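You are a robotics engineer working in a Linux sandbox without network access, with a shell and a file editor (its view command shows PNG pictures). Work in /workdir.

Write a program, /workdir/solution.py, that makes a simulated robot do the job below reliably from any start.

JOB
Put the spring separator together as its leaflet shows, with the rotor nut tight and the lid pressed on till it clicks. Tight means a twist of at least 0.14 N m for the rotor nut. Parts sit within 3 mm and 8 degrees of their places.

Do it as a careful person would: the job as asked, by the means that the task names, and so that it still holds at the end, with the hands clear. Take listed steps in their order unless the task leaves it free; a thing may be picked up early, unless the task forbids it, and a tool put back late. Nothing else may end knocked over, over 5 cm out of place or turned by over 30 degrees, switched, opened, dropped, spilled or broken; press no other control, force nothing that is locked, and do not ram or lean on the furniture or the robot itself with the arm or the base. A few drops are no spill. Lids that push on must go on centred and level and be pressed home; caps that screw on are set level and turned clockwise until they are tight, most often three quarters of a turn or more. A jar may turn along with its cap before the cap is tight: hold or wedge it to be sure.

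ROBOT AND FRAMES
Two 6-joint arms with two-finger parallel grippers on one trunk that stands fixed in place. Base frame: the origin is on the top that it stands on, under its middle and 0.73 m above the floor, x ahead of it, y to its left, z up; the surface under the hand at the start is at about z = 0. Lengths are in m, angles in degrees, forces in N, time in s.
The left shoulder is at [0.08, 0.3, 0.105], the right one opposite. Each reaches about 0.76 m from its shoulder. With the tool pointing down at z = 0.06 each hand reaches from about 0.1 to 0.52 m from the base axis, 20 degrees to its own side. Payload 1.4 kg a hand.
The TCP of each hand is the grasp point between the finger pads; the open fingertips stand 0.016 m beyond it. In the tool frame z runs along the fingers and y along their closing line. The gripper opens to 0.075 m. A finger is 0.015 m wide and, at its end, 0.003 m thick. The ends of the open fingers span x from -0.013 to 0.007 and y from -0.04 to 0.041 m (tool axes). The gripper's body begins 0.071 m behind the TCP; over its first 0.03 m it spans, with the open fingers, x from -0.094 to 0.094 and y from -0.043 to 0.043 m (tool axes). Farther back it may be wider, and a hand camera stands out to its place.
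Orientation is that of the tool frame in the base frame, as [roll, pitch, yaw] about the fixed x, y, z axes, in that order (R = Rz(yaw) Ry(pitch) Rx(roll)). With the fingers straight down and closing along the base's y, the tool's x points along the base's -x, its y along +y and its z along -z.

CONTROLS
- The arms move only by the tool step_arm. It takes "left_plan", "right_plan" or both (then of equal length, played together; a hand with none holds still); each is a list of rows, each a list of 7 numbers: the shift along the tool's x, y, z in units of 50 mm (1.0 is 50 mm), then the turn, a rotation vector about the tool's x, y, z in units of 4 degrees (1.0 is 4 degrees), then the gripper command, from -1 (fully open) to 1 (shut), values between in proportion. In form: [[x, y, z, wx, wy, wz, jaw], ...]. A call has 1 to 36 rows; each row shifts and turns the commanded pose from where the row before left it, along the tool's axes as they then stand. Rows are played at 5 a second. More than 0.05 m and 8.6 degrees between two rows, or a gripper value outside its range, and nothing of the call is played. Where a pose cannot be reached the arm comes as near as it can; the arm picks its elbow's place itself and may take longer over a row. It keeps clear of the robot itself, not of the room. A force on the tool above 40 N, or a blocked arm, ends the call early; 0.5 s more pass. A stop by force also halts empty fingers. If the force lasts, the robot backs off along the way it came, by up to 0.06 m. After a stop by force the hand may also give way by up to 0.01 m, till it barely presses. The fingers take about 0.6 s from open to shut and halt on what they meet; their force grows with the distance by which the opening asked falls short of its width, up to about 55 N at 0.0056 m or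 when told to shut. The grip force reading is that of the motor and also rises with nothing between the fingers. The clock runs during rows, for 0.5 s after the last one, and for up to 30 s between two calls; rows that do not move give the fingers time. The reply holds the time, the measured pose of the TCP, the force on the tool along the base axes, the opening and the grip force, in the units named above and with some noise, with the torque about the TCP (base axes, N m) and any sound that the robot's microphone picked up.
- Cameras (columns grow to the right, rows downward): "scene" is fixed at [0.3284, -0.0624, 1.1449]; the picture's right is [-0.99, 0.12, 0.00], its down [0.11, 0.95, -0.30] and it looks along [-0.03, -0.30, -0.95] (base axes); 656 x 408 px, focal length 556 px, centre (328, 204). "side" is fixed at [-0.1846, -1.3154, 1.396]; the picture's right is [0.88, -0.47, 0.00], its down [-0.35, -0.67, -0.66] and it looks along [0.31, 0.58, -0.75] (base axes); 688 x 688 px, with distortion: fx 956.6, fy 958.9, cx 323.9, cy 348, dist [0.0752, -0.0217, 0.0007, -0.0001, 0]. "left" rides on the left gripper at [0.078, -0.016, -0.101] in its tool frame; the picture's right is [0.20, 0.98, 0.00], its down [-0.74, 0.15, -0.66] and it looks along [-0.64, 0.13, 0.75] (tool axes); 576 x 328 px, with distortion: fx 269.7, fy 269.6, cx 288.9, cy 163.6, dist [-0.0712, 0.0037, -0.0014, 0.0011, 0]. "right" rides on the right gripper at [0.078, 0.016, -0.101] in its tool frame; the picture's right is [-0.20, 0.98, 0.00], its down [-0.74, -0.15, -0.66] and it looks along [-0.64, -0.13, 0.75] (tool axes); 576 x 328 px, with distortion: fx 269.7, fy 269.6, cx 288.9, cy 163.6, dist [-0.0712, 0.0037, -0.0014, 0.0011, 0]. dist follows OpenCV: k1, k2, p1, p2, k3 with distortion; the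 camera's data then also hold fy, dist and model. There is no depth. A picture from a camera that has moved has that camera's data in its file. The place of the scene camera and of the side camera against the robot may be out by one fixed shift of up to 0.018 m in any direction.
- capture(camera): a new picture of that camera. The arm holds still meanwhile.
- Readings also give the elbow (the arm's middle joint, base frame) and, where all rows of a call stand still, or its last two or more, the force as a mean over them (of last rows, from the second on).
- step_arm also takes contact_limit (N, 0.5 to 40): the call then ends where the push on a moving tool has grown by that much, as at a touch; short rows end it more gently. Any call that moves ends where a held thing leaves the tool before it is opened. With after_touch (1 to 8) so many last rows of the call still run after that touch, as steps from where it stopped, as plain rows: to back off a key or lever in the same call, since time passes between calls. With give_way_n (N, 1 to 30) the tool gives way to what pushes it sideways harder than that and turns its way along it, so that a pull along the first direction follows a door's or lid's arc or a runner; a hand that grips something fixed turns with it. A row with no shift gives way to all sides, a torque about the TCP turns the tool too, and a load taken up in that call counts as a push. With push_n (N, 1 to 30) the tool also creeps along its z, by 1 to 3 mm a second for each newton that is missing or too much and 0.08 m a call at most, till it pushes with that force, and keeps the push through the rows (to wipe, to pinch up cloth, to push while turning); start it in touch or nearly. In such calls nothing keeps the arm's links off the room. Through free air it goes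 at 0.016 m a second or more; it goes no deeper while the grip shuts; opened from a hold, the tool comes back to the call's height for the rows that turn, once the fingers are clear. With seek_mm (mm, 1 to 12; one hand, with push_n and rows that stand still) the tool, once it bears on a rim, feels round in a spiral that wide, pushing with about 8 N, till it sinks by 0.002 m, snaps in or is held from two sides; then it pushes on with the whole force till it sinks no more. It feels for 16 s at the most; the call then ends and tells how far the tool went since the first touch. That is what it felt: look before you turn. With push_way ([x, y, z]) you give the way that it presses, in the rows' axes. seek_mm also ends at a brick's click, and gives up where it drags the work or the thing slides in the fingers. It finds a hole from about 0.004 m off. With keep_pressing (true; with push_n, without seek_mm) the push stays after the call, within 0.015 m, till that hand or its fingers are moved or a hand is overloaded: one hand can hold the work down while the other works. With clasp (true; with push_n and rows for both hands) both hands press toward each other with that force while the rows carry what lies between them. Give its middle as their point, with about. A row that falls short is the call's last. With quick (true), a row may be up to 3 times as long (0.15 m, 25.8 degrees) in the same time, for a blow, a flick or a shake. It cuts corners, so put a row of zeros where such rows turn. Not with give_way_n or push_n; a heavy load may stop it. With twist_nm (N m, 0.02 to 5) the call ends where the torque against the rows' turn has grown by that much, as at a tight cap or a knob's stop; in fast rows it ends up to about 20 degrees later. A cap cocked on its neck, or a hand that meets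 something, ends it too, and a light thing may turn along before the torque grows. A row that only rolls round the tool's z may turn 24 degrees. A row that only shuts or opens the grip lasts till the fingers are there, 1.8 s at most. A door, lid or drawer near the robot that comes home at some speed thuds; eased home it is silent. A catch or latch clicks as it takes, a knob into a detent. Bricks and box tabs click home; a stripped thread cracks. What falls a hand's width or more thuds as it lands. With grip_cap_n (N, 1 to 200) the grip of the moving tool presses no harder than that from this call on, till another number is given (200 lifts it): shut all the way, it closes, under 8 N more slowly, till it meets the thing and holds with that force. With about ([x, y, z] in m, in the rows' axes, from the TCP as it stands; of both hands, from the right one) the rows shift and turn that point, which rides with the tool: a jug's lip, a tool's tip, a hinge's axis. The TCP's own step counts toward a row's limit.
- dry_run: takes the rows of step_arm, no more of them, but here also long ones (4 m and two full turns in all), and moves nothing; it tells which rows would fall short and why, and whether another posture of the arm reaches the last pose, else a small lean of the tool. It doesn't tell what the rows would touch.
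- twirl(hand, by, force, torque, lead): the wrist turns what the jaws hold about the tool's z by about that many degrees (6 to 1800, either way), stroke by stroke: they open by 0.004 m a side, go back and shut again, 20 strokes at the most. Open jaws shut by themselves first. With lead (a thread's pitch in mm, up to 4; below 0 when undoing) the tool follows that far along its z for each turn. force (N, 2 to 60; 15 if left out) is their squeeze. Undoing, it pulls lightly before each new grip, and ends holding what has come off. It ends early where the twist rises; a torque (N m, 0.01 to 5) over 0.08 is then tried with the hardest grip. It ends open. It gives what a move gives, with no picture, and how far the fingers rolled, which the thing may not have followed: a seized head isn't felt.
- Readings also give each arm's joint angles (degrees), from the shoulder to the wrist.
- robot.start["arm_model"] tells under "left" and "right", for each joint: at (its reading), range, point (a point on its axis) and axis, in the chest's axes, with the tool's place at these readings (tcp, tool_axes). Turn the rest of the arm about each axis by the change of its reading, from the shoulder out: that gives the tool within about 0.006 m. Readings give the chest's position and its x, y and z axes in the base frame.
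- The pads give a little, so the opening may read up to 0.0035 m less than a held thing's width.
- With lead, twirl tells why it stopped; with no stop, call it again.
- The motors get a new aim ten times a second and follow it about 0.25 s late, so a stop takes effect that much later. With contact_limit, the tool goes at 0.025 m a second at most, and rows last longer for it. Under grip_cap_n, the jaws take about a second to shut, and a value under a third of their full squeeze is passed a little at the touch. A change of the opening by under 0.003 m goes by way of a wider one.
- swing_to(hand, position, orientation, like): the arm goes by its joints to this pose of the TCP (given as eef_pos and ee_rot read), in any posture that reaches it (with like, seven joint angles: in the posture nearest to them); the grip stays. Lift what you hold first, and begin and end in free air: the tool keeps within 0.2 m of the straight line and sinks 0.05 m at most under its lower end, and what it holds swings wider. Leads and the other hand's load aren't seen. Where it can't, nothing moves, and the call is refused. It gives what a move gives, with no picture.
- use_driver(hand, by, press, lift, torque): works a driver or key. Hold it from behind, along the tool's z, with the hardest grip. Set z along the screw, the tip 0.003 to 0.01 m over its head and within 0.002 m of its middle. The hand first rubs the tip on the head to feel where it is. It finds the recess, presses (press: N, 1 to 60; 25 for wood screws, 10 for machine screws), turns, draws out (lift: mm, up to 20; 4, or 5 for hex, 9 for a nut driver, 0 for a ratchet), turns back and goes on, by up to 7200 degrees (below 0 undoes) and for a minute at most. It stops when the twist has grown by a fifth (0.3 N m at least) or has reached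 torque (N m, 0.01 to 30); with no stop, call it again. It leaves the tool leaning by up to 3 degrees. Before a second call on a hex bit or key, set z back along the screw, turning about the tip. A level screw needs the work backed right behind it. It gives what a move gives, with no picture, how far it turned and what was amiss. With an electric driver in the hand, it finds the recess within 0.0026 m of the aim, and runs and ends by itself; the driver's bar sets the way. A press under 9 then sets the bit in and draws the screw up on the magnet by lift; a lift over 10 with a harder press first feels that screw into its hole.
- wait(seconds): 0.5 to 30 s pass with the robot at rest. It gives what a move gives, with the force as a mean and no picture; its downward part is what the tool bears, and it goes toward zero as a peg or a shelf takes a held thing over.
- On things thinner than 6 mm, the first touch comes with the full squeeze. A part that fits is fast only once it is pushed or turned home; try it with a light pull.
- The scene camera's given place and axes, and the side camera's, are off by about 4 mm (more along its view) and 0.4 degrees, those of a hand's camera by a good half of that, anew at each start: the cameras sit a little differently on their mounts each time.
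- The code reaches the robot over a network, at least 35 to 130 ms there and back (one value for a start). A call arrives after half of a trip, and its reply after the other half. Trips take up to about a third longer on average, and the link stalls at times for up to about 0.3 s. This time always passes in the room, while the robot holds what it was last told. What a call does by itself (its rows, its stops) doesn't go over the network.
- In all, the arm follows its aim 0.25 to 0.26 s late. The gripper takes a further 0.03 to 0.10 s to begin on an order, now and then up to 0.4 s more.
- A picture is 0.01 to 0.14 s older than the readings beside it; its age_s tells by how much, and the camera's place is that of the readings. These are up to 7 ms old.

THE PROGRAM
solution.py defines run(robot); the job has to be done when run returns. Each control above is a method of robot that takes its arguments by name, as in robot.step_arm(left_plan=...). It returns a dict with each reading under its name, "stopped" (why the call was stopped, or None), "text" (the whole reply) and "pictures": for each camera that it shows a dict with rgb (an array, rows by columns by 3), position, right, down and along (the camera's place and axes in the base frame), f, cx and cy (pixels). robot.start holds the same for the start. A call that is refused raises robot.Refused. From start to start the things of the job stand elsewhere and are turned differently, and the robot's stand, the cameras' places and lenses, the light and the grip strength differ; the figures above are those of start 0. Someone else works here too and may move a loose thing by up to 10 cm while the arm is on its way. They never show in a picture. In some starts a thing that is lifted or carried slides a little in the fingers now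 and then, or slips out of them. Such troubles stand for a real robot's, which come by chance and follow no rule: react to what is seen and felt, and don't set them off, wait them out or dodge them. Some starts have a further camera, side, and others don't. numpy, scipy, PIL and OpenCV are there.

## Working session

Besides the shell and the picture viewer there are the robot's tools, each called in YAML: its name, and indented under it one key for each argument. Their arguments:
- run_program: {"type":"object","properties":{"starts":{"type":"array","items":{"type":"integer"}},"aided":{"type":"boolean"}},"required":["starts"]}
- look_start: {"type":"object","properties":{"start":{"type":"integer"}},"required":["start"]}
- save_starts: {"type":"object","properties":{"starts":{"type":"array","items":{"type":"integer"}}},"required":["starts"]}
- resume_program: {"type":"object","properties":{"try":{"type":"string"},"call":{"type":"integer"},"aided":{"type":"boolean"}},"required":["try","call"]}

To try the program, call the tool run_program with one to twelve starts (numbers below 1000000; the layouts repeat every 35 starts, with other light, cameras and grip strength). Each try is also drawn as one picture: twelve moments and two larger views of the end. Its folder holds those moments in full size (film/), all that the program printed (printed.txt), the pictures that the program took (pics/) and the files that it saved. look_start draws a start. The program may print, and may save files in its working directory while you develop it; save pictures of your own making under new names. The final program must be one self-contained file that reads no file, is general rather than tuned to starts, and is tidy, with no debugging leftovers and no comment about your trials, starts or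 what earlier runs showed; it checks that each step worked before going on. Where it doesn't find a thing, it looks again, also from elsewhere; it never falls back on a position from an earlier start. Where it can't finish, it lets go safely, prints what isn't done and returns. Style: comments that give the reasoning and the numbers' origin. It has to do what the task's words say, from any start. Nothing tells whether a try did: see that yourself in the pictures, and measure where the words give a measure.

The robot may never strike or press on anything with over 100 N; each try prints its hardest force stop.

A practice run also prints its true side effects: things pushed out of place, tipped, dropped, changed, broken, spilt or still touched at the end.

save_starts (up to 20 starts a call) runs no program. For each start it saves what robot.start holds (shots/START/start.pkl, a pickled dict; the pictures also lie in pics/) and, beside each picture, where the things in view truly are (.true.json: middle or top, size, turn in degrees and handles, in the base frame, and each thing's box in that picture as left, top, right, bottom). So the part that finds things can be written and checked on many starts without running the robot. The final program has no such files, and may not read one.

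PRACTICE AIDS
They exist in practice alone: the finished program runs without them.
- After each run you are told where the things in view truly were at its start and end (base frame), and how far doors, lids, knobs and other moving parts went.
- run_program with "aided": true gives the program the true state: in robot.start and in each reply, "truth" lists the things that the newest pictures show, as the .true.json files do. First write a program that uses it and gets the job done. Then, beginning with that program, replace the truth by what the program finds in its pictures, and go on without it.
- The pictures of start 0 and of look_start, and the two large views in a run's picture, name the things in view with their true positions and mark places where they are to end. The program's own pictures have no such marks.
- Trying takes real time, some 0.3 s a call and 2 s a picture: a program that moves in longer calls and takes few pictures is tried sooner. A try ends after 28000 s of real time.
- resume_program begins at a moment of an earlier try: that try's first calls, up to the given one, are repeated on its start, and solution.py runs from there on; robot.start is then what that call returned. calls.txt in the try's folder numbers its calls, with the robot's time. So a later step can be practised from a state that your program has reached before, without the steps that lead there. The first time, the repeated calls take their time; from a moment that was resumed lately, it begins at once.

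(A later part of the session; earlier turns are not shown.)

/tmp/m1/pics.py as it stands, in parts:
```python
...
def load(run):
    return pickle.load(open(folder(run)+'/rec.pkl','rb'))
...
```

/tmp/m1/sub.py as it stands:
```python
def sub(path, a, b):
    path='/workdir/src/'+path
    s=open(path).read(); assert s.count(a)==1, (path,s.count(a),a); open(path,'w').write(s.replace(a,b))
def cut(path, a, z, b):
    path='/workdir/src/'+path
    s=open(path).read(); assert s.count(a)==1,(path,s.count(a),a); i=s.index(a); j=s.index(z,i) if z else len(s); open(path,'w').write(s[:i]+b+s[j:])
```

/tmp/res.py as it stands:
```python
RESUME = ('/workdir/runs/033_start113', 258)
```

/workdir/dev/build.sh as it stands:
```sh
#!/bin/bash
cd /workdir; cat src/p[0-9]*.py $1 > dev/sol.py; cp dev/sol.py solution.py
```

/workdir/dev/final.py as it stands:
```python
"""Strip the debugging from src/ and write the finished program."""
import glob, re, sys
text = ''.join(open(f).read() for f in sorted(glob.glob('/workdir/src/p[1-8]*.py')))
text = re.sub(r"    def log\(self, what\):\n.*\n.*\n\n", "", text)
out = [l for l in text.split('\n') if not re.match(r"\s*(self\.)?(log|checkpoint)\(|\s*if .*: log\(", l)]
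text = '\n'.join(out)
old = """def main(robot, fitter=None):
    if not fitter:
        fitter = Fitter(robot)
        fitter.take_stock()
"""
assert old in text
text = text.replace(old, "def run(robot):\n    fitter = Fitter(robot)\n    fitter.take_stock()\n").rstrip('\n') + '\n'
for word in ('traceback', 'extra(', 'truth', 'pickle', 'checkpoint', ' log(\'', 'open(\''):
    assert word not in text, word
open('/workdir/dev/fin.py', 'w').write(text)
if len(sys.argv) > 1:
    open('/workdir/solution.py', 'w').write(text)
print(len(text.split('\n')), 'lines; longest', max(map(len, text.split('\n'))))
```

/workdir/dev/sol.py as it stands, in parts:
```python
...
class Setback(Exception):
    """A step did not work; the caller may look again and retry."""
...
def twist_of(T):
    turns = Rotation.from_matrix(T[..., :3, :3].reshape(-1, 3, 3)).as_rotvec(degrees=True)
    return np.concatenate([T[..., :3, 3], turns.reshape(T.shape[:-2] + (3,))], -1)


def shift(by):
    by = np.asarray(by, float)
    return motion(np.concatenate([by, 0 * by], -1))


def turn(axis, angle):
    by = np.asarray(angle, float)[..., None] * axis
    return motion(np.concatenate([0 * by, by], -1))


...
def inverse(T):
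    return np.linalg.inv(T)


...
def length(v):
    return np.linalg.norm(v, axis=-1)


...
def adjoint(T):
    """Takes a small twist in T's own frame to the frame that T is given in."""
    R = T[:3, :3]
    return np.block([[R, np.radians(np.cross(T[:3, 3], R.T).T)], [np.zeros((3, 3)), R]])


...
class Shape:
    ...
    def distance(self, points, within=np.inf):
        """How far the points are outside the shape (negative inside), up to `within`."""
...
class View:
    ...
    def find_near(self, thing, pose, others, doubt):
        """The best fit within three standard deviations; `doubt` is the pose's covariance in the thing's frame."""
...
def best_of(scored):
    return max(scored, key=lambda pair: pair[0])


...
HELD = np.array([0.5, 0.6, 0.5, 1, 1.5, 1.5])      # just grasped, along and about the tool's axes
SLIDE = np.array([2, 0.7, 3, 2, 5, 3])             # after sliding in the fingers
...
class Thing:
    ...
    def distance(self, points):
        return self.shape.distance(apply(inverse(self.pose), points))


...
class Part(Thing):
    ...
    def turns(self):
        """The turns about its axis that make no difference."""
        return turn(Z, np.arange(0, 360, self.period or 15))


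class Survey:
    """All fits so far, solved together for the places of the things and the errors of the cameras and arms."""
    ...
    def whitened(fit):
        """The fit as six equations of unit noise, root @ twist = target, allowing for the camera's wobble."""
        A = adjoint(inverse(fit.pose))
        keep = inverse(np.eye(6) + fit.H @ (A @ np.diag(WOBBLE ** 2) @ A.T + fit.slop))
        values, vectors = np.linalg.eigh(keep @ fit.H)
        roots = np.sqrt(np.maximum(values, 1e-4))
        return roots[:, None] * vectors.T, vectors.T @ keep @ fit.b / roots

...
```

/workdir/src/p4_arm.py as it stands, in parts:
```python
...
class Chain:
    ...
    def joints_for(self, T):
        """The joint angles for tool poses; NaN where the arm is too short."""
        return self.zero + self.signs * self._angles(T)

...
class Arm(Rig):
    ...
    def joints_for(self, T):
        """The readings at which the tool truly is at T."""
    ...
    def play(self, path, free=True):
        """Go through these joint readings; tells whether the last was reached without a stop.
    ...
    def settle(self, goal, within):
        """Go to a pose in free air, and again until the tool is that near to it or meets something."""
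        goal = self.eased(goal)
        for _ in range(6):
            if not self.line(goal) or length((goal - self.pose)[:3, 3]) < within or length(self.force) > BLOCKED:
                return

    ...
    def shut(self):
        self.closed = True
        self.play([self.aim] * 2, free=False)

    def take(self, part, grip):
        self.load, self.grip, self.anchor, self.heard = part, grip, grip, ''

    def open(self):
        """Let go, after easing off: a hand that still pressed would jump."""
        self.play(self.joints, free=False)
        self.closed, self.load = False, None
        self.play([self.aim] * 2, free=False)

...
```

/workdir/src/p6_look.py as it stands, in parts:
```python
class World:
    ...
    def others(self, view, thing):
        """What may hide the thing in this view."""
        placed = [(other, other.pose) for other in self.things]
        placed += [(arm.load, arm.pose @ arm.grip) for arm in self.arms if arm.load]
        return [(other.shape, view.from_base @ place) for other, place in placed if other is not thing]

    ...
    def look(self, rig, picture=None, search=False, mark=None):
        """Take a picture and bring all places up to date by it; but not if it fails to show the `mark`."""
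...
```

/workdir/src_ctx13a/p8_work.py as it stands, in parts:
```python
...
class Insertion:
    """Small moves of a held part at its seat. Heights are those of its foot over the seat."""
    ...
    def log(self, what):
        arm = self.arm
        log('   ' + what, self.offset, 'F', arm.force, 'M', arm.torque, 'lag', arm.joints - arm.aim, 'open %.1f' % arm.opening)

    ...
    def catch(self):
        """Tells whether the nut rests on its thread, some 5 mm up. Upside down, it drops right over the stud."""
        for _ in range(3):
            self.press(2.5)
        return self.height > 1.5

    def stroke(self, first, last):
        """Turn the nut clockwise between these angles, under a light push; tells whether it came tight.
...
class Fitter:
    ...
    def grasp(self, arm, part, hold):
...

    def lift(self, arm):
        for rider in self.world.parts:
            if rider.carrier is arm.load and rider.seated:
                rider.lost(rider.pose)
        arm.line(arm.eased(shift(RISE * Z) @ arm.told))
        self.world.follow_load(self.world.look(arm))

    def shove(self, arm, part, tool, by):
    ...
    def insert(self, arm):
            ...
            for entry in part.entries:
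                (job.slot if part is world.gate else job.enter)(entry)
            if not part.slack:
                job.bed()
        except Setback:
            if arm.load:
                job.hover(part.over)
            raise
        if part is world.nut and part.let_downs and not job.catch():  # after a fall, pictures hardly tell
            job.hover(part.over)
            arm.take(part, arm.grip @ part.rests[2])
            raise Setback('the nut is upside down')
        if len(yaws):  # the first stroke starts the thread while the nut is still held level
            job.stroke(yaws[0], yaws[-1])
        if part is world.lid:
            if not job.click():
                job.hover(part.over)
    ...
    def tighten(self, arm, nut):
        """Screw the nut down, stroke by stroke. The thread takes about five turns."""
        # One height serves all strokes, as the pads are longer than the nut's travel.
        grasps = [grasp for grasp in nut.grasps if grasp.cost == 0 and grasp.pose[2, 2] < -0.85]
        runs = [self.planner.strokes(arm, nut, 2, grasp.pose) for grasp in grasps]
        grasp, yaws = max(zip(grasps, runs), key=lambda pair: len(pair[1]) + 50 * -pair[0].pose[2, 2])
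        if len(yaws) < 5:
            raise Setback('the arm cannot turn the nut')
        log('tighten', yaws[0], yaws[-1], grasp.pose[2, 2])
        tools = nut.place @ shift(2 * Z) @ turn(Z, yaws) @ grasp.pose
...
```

```bash
cd /workdir/dev; export OMP_NUM_THREADS=1 OPENBLAS_NUM_THREADS=1; cat > t72.py <<'EOF'
import pickle,os,numpy as np
N=0
names=('catch cup','orange rotor','rotor nut','separator drum','chute gate','drum lid','feed hopper')
for run in sorted(os.listdir('/workdir/runs')):
    f='/workdir/runs/'+run+'/rec.pkl'
    if not os.path.exists(f): continue
    try: s,c=pickle.load(open(f,'rb'))
    except Exception as e: continue
    if not c or c[0][0]=='skip' or 'truth' not in s: continue
    N+=1
    for i,(n,k,r) in enumerate(c):
        if isinstance(r,dict) and 'left the tool' in str(r.get('stopped')):
            side='right' if 'right_plan' in k else 'left'
            p=1000*np.array(r[side+'_eef_pos'])
            # which part was held
            prev=[x[2] for x in c[:i] if x[0]=='capture' and isinstance(x[2],dict)][-1]
            pp=[x[2] for x in c[:i] if isinstance(x[2],dict) and side+'_eef_pos' in x[2]][-1]
            cand=[t for t in prev.get('truth',[]) if t['name'] in names]
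            if not cand: continue
            held=min(cand,key=lambda t:np.linalg.norm(np.array(t['centre'])-pp[side+'_eef_pos']))
            after=None
            for x in c[i+1:]:
                if x[0]=='capture' and isinstance(x[2],dict):
                    a=[t for t in x[2].get('truth',[]) if t['name']==held['name']]
                    if a: after=a[0]; break
            print(run,i,held['name'],'tcp',p.round(),'->',after and ((1000*np.array(after['centre'])).round(),after['tilt']))
print(N)
EOF
python3 t72.py
```

```text
017_start12 185 rotor nut tcp [313. -87. 157.] -> (array([298., -32., 111.]), 0)
017_start12 219 rotor nut tcp [321. -78. 152.] -> None
017_start2 294 rotor nut tcp [315. -32. 126.] -> (array([348., -82., 111.]), 0)
017_start2 331 rotor nut tcp [296.  -8. 134.] -> None
017_start5 143 rotor nut tcp [321. -66. 166.] -> (array([363., -87.,   7.]), 0)
019_start12 105 rotor nut tcp [258.  42.  47.] -> None
019_start2 184 rotor nut tcp [370. -84. 118.] -> (array([348., -82., 106.]), 0)
019_start2 216 rotor nut tcp [369. -80. 118.] -> (array([348., -82., 106.]), 0)
019_start2 238 rotor nut tcp [373. -99. 117.] -> (array([348., -82., 106.]), 0)
019_start2 302 rotor nut tcp [368. -83. 118.] -> None
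019_start4 196 rotor nut tcp [367. -87. 116.] -> (array([348., -82., 106.]), 0)
019_start4 290 rotor nut tcp [354. -66. 118.] -> None
020_start12 176 rotor nut tcp [308. -13. 122.] -> (array([298., -32., 106.]), 0)
020_start12 192 rotor nut tcp [308. -13. 121.] -> (array([298., -32., 106.]), 0)
020_start12 206 rotor nut tcp [311. -13. 118.] -> (array([298., -32., 106.]), 0)
020_start2 221 rotor nut tcp [371. -82. 119.] -> (array([348., -82., 106.]), 0)
020_start2 389 rotor nut tcp [370. -92. 119.] -> (array([348., -82., 106.]), 0)
020_start4 190 separator drum tcp [274.  61. 157.] -> (array([359., 129.,  31.]), 0)
023_start3 278 separator drum tcp [414. 149.  82.] -> (array([415., 167.,  31.]), 0)
023_start8 117 rotor nut tcp [265. -10. 155.] -> (array([218.,  35.,   7.]), 0)
024_start46 265 separator drum tcp [370. -58. 198.] -> (array([397., -21.,  31.]), 0)
027_start46 108 rotor nut tcp [  11. -159.   50.] -> (array([  17., -163.,    7.]), 0)
027_start46 125 rotor nut tcp [  87. -140.  167.] -> (array([ -36., -123.,    7.]), 180)
027_start50 382 drum lid tcp [ 118. -147.   60.] -> (array([ 119., -145.,   14.]), 0)
027_start53 263 separator drum tcp [ 357. -124.   73.] -> (array([ 363., -137.,   31.]), 0)
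027_start55 274 separator drum tcp [ 321. -181.  246.] -> (array([ 207., -126.,   31.]), 90)
030_start22 86 rotor nut tcp [ 172. -144.   49.] -> (array([ 176., -146.,    7.]), 0)
031_start56 267 separator drum tcp [218.  94. 154.] -> (array([450.,  90.,  31.]), 90)
035_start142 97 rotor nut tcp [ 312. -192.  148.] -> (array([ 207., -339.,    7.]), 180)
85
```

```bash
cd /workdir/dev; cat sub.py; sed -n 200,232p ../src/p6_look.py; grep -n "follow_load" ../src/*.py ../dev/*.py | grep -v "sol.py\|fin.py\|/e[0-9]" | cut -c1-160; sed -n 428,460p ../src/p8_work.py; cat resume.sh
```

```text
def sub(path, a, b):
    path='/workdir/src/'+path
    s=open(path).read(); assert s.count(a)==1, (path,s.count(a),a); open(path,'w').write(s.replace(a,b))
def cut(path, a, z, b):
    path='/workdir/src/'+path
    s=open(path).read(); assert s.count(a)==1,(path,s.count(a),a); i=s.index(a); j=s.index(z,i) if z else len(s); open(path,'w').write(s[:i]+b+s[j:])
    def follow_load(self, view):
        """Bring the held part's place in the fingers up to date.

        The camera sees it from the same side every time, so a second picture adds nothing, and one
        says little about its distance. The grasp told that better, unless the part has slid since.
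        """
        arm = view.rig
        part, A = arm.load, adjoint(inverse(arm.anchor) @ shift(10 * Z))
        held, slid = (A @ np.diag(spread ** 2) @ A.T for spread in (HELD, SLIDE))
        pose, others = inverse(arm.eye) @ arm.grip, self.others(view, part)
        fits = [view.find_near(part, pose, others, wider * slid) for wider in (0.25, 1, 4)]
        # A wide search may lay all edges of a thin part on one strong line, so a far fit has to be the better by far.
        offs = [(twist_of(inverse(pose) @ fit.pose), fit) for fit in fits if fit and fit.merit > 0.36]
        scored = [(fit.merit - 0.007 * off @ inverse(slid) @ off, fit) for off, fit in offs]
        fit = best_of(scored + [(0.25, None)])[1]
        if not fit:
            log('  load', part.name, 'NOT SEEN', [f and round(f.merit, 2) for f in fits])
            return
        root, target = Survey.whitened(fit)
        miss = target - root @ twist_of(inverse(arm.eye @ fit.pose) @ arm.anchor)
        for doubt in (held, slid):
            pull = np.linalg.solve(np.eye(6) + root @ doubt @ root.T, miss)
            arm.grip = arm.anchor @ motion(doubt @ root.T @ pull)
            log('  load', part.name, 'merit %.2f share %.2f chi %.1f' % (fit.merit, fit.share, miss @ pull), 'off anchor', twist_of(shift(-10 * Z) @ arm.grip @ inverse(arm.anchor) @ shift(10 * Z)), 'open %.1f' % arm.opening)
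            if miss @ pull < 25:
                break
        if doubt is slid:
            arm.anchor = arm.grip

    def look(self, rig, picture=None, search=False, mark=None):
        """Take a picture and bring all places up to date by it; but not if it fails to show the `mark`."""
        view = self.view(rig, picture)
        for thing in sorted(self.things, key=lambda thing: thing is not mark):
../src/p6_look.py:200:    def follow_load(self, view):
../src/p8_work.py:40:        self.world.follow_load(view)
../src/p8_work.py:321:        self.world.follow_load(self.world.look(arm))
../src/p8_work.py:353:            self.world.follow_load(self.world.look(arm))
../dev/mock.py:28:    w.look=look; w.follow_load=lambda v:True
../dev/t15.py:7:    w.follow_load(v)
../dev/t16.py:11:        w.follow_load(v); nut=rig.pose@rig.grip; cen=apply(nut,np.array([[0,0,7.]]))[0]
../dev/t17.py:12:        w.follow_load(v); nut=rig.pose@rig.grip; Rt=rig.pose[:3,:3]
        runs = [self.planner.strokes(arm, nut, 2, grasp.pose) for grasp in grasps]
        grasp, yaws = max(zip(grasps, runs), key=lambda pair: len(pair[1]) + 50 * -pair[0].pose[2, 2])
        if len(yaws) < 5:
            raise Setback('the arm cannot turn the nut')
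        log('tighten', yaws[0], yaws[-1], grasp.pose[2, 2])
        tools = nut.place @ shift(2 * Z) @ turn(Z, yaws) @ grasp.pose
        self.park(self.world.other(arm))
        arm.gap = NUT_GAP
        self.travel(arm, arm.joints_for(arm.drawn_back(tools[0])))
        for _ in range(3600 // (yaws[0] - yaws[-1])):
            arm.settle(tools[0], 1.5)
            arm.shut()
            if abs(arm.opening - grasp.width + 1.5) > 4:
                arm.open()
                break
            arm.take(nut, inverse(grasp.pose))
            if Insertion(self.world, arm, turn(Z, yaws[0])).stroke(yaws[0], yaws[-1]):
                nut.slack = None
            arm.open()
            if not nut.slack:
                break
            arm.play(arm.joints_for(tools[length((tools - arm.pose)[:, :3, 0]).argmin()::-1]))
        arm.draw_back()
        nut.spot = Spot(nut.place, SEATED * [1, 1, 3, 1, 1, 1])
        view = self.world.look(arm)
        log('tightened', twist_of(inverse(nut.place) @ nut.pose))
        self.verify(nut, view)
        if nut.slack:
            raise Setback('the nut does not come tight')

    def square(self, arm, gate):
        """Stand the gate upright in its slot, by a pinch of its broad faces."""
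        pinches = [grasp for grasp in gate.grasps if grasp.width < 12]
#!/bin/bash
# resume.sh FOLDER N [extra.py]: only solution.py is changed
cd /workdir; echo "RESUME = ('/workdir/runs/$1', $2)" > /tmp/res.py; cat src/p[0-9]*.py /tmp/res.py $3 > solution.py
```

```bash
cd /workdir/dev; cat > e23.py <<'EOF'
from sub import *
cut('p6_look.py','    def follow_load(self, view):','        root, target = Survey.whitened(fit)','''    def fit_load(self, view, grip):
        """The score of the held part's best fit near this grip, and that fit; None if there is no good one."""
        arm, A = view.rig, adjoint(inverse(grip) @ shift(10 * Z))
        pose, slid = inverse(arm.eye) @ grip, A @ np.diag(SLIDE ** 2) @ A.T
        fits = [view.find_near(arm.load, pose, self.others(view, arm.load), wider * slid) for wider in (0.25, 1, 4)]
        # A wide search may lay all edges of a thin part on one strong line, so a far fit has to be the better by far.
        offs = [(twist_of(inverse(pose) @ fit.pose), fit) for fit in fits if fit and fit.merit > 0.36]
        return best_of([(fit.merit - 0.007 * off @ inverse(slid) @ off, fit) for off, fit in offs] + [(0.25, None)])

    def follow_load(self, view):
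        """Bring the held part's place in the fingers up to date.

        The camera sees it from the same side every time, so a second picture adds nothing, and one
        says little about its distance. The grasp told that better, unless the part has slid since.
        """
        arm = view.rig
        fit, A = self.fit_load(view, arm.grip)[1], adjoint(inverse(arm.anchor) @ shift(10 * Z))
        if not fit:
            log('  load', arm.load.name, 'NOT SEEN')
            return
        held, slid = (A @ np.diag(spread ** 2) @ A.T for spread in (HELD, SLIDE))
''')
sub('p6_look.py',"log('  load', part.name, 'merit","log('  load', arm.load.name, 'merit")
sub('p8_work.py','''    def lift(self, arm):
''','''    def check_load(self, arm):
        """Look at what the hand holds. Only from this near does a fallen nut's collar tell which way up it is."""
        world = self.world
        view = world.look(arm)
        if arm.load is world.nut and world.nut.let_downs:
            flipped = arm.grip @ world.nut.rests[2]
            log('  way up', world.fit_load(view, arm.grip)[0], world.fit_load(view, flipped)[0])
            if world.fit_load(view, flipped)[0] > world.fit_load(view, arm.grip)[0] + 0.1:
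                arm.take(world.nut, flipped)
                raise Setback('the nut is the other way up')
        world.follow_load(view)

    def lift(self, arm):
''')
sub('p8_work.py','''arm.told))
        self.world.follow_load(self.world.look(arm))
''','''arm.told))
        self.check_load(arm)
''')
sub('p8_work.py','''            self.world.follow_load(self.world.look(arm))
''','''            self.check_load(arm)
''')
sub('p8_work.py','''        """Tells whether the nut rests on its thread, some 5 mm up. Upside down, it drops right over the stud."""''','''        """Tells whether the nut rests on its thread, 5 to 7 mm up. Upside down, it drops right over the stud."""''')
sub('p8_work.py','return self.height > 1.5','return self.height > 3.2')
sub('p8_work.py',"not job.catch():  # after a fall, pictures hardly tell","not job.catch():")
sub('p8_work.py','''        for _ in range(3600 // (yaws[0] - yaws[-1])):
            arm.settle(tools[0], 1.5)
            arm.shut()
            if abs(arm.opening - grasp.width + 1.5) > 4:
                arm.open()
                break
            arm.take(nut, inverse(grasp.pose))
            if Insertion(self.world, arm, turn(Z, yaws[0])).stroke(yaws[0], yaws[-1]):
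                nut.slack = None
            arm.open()
            if not nut.slack:
                break
            arm.play(arm.joints_for(tools[length((tools - arm.pose)[:, :3, 0]).argmin()::-1]))
''','''        turns = 0
        while nut.slack and turns < 10:
            arm.settle(tools[0], 1.5)
            arm.shut()
            if abs(arm.opening - grasp.width + 1.5) > 4:
                arm.open()
                break
            arm.take(nut, inverse(grasp.pose))
            if Insertion(self.world, arm, turn(Z, yaws[0])).stroke(yaws[0], yaws[-1]):
                nut.slack = None
            arm.open()
            turns += (yaws[0] - yaws[-1]) / 360
            if nut.slack:
                arm.play(arm.joints_for(tools[length((tools - arm.pose)[:, :3, 0]).argmin()::-1]))
''')
sub('p8_work.py','''        if nut.slack:
            raise Setback('the nut does not come tight')''','''        if nut.slack:
            nut.seated = turns < 10  # if it only spins, it has not taken the thread and is put on anew
            raise Setback('the nut does not come tight')''')
sub('p8_work.py','The thread takes about five turns.','The thread takes about six turns.')
EOF
python3 e23.py; ./build.sh; python3 final.py; ./resume.sh 035_start142 106
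```

```text
2288 lines; longest 120
```

resume_program:
  try: "035_start142"
  call: 106
  aided: true

```text
start 142: the program ran to its end; ended at 784 s after 399 calls; force stops 0; side effects: none; picture: runs/036_start142/film.png
truly, at the start (base frame, m): catch cup middle [0.431, -0.157, 0.028], turned -112.0 degrees; orange rotor middle [0.221, 0.039, 0.013], turned -125.0 degrees; separator drum middle [0.355, 0.103, 0.031], turned 101.0 degrees; chute gate middle [0.437, -0.27, 0.006], turned -15.0 degrees; feed hopper middle [0.115, -0.133, 0.023], turned 135.0 degrees; rotor nut middle [0.25, -0.267, 0.007], turned 15.0 degrees; drum lid middle [0.338, -0.307, 0.014], turned -65.0 degrees; thumb nut middle [0.383, 0.283, 0.007], turned 90.0 degrees; thumb nut middle [0.373, 0.353, 0.007], turned 90.0 degrees; press bridge middle [0.463, 0.318, 0.006], turned -86.0 degrees; palm knob middle [0.283, 0.328, 0.015], turned 90.0 degrees; gate rest middle [0.238, -0.152, 0.007], turned 0.0 degrees; brass die middle [0.243, 0.473, 0.008], turned -84.0 degrees; spring separator leaflet middle [0.632, -0.122, 0.133], turned -90.0 degrees; hand press leaflet middle [0.632, 0.488, 0.133], turned -90.0 degrees; return spring middle [0.358, 0.638, 0.025], turned 90.0 degrees
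truly, at the end (base frame, m): catch cup middle [0.348, -0.18, 0.034], turned -126.0 degrees; orange rotor middle [0.348, -0.082, 0.086], turned -90.0 degrees; separator drum middle [0.348, -0.113, 0.101], turned -90.0 degrees; chute gate middle [0.348, -0.149, 0.118], turned 91.0 degrees; feed hopper middle [0.348, -0.081, 0.16], turned 150.0 degrees; rotor nut middle [0.348, -0.082, 0.106], turned 147.0 degrees; drum lid middle [0.348, -0.081, 0.139], turned 10.0 degrees; brass die middle [0.243, 0.473, 0.008], turned -84.0 degrees; return spring middle [0.358, 0.638, 0.025], turned 90.0 degrees; return spring middle [0.343, 0.708, 0.025], turned 160.0 degrees; palm knob middle [0.283, 0.328, 0.015], turned 90.0 degrees; press ram middle [0.448, 0.673, 0.045], turned -95.0 degrees; thumb nut middle [0.373, 0.353, 0.007], turned 90.0 degrees; thumb nut middle [0.383, 0.283, 0.007], turned 90.0 degrees
Setback: the nut is the other way up
Setback: the rotor nut wants a second look
The separator is put together.
calls 505 real 776 cpu 71 rss 204
```

```bash
cd /workdir; grep -n "ERRAND\|SETBACK\|^verify\|^square\|^released\|REPLY\|way up\|^search\|^tighten\|^seated" runs/036_start142/log.txt | cut -c1-200 | head -60; ls runs | tail -3
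```

```text
2:ERRAND right rotor nut seat w 24.2 gap 40.2 down 0.97 cam 96 t 173.1
9:  way up 0.25 0.6239112720338056
10:SETBACK the nut is the other way up 
15:  way up 0.4717928329743523 0.25
21:ERRAND right rotor nut (array([ 244., -266.,   12.]), np.float64(0.0)) w 24.2 gap 40.2 down 0.71 cam -16 t 199.1
30:  way up 0.25 0.25
37:  way up 0.4154823178611746 0.36571917360463996
44:ERRAND right rotor nut (array([260.,  60.,   0.]), np.float64(0.0)) w 24.2 gap 40.2 down 0.92 cam -26 t 234.9
50:SETBACK the rotor nut wants a second look 
53:ERRAND right rotor nut (array([260.,  60.,   0.]), np.float64(0.0)) w 24.2 gap 40.2 down 0.92 cam -26 t 246.6
59:ERRAND right rotor nut (array([260.,  60.,   0.]), np.float64(0.0)) w 24.2 gap 40.2 down 0.92 cam -26 t 253.2
67:  way up 0.3501428658279099 0.25
72:  way up 0.25 0.25
78:ERRAND right rotor nut seat w 24.2 gap 40.2 down 0.97 cam 97 t 280.6
83:ERRAND right rotor nut seat w 24.2 gap 40.2 down 0.97 cam 97 t 284.6
90:  way up 0.6085523272025004 0.25
95:  way up 0.48410474244210894 0.25
114:seated rotor nut [ 0.88 -0.17  5.47  0.19  0.28  0.19]
117:released rotor nut [ 0.13  0.25  5.65 -0.05  0.03 -0.  ]
119:tighten 232 24 -0.9914448613738104
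210:tightened [ 1.01 -0.05  1.41 -0.03  0.16  0.  ]
213:ERRAND right drum (array([ 184., -232.,    0.]), np.float64(0.0)) w 24 gap 40 down 0.87 cam 91 t 533.6
228:ERRAND right drum seat w 24 gap 40 down 0.92 cam 171 t 564.5
277:seated drum [-0.51  0.14  0.01  0.39  0.12  0.27]
280:released drum [-0.41  0.66  0.12  0.21 -0.3   0.43]
283:ERRAND right chute gate (array([ 249., -276.,    6.]), np.float64(0.0)) w 21.6 gap 37.6 down 1.00 cam -54 t 614.4
298:ERRAND right chute gate seat w 21.6 gap 37.6 down 0.87 cam 153 t 655.1
343:seated chute gate [0.38 0.84 3.   0.3  0.07 0.15]
347:released chute gate [-0.59  0.39  0.09 -0.98 -6.58  0.94]
352:verify chute gate True [ -1.58   0.35  -2.06   0.67 -10.73  -0.17]
354:square [ -1.58   0.35  -2.06   0.67 -10.73  -0.17] (27.2, np.float64(-0.9335804264972019))
362:verify chute gate True [ 0.06 -0.41 -0.53  3.84 -1.35  0.69]
364:ERRAND right lid seat w 32 gap 48 down 0.92 cam 93 t 714.5
387:REPLY None {'heard': 'snap'} open 31.3
389:seated lid [ 0.09 -0.01 -0.69 -0.22  0.12  0.16]
392:released lid [-0.24 -0.22  0.49  0.06  0.05  0.  ]
394:ERRAND right hopper seat w 56 gap 72 down 0.87 cam 94 t 741.4
421:seated hopper [ 1.3  -0.66 -0.4  -0.17 -0.46 -0.07]
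424:released hopper [ 0.33  0.34 -0.3  -0.08  0.15  0.  ]
433:verify chute gate True [-0.12 -0.02 -1.43 -1.77 -3.01  0.55]
035_start150
035_start151
036_start142
```

```bash
cd /workdir/dev; ./resume.sh 035_start142 146; tail -3 ../solution.py
```

```text
    print('calls', len(robot.calls), 'real %.0f cpu %.0f' % (time.time() - t0[0], time.process_time() - t0[1]), 'rss', resource.getrusage(resource.RUSAGE_SELF).ru_maxrss // 1024)
    robot.save()
RESUME = ('/workdir/runs/035_start142', 146)
```

resume_program:
  try: "035_start142"
  call: 146
  aided: true

```text
start 142: the program ran to its end; ended at 1214 s after 647 calls; force stops 0; side effects: none; picture: runs/037_start142/film.png
truly, at the start (base frame, m): catch cup middle [0.431, -0.157, 0.028], turned -112.0 degrees; orange rotor middle [0.221, 0.039, 0.013], turned -125.0 degrees; separator drum middle [0.355, 0.103, 0.031], turned 101.0 degrees; chute gate middle [0.437, -0.27, 0.006], turned -15.0 degrees; feed hopper middle [0.115, -0.133, 0.023], turned 135.0 degrees; rotor nut middle [0.25, -0.267, 0.007], turned 15.0 degrees; drum lid middle [0.338, -0.307, 0.014], turned -65.0 degrees; thumb nut middle [0.383, 0.283, 0.007], turned 90.0 degrees; thumb nut middle [0.373, 0.353, 0.007], turned 90.0 degrees; press bridge middle [0.463, 0.318, 0.006], turned -86.0 degrees; palm knob middle [0.283, 0.328, 0.015], turned 90.0 degrees; gate rest middle [0.238, -0.152, 0.007], turned 0.0 degrees; brass die middle [0.243, 0.473, 0.008], turned -84.0 degrees; spring separator leaflet middle [0.632, -0.122, 0.133], turned -90.0 degrees; hand press leaflet middle [0.632, 0.488, 0.133], turned -90.0 degrees; return spring middle [0.358, 0.638, 0.025], turned 90.0 degrees
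truly, at the end (base frame, m): catch cup middle [0.348, -0.18, 0.034], turned -126.0 degrees; orange rotor middle [0.348, -0.082, 0.086], turned -98.0 degrees; separator drum middle [0.348, -0.113, 0.101], turned -90.0 degrees; chute gate middle [0.347, -0.149, 0.118], turned 90.0 degrees; feed hopper middle [0.348, -0.081, 0.16], turned 135.0 degrees; rotor nut middle [0.348, -0.082, 0.106], turned -63.0 degrees; drum lid middle [0.348, -0.081, 0.139], turned -34.0 degrees; brass die middle [0.243, 0.473, 0.008], turned -84.0 degrees; return spring middle [0.358, 0.638, 0.025], turned 90.0 degrees; return spring middle [0.343, 0.708, 0.025], turned 160.0 degrees; palm knob middle [0.283, 0.328, 0.015], turned 90.0 degrees; press ram middle [0.448, 0.673, 0.045], turned -95.0 degrees; thumb nut middle [0.373, 0.353, 0.007], turned 90.0 degrees; thumb nut middle [0.383, 0.283, 0.007], turned 90.0 degrees
Setback: the nut does not come tight
Setback: the nut is the other way up
Setback: the lid slipped out
The separator is put together.
calls 793 real 1574 cpu 76 rss 255
```

```bash
cd /workdir/dev; ./build.sh; tail -2 ../solution.py | cut -c1-80; df -h /workdir | tail -1
```

```text
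    print('calls', len(robot.calls), 'real %.0f cpu %.0f' % (time.time() - t0[0]
    robot.save()
/dev/vda        252G  7.1G   75G   9% /
```

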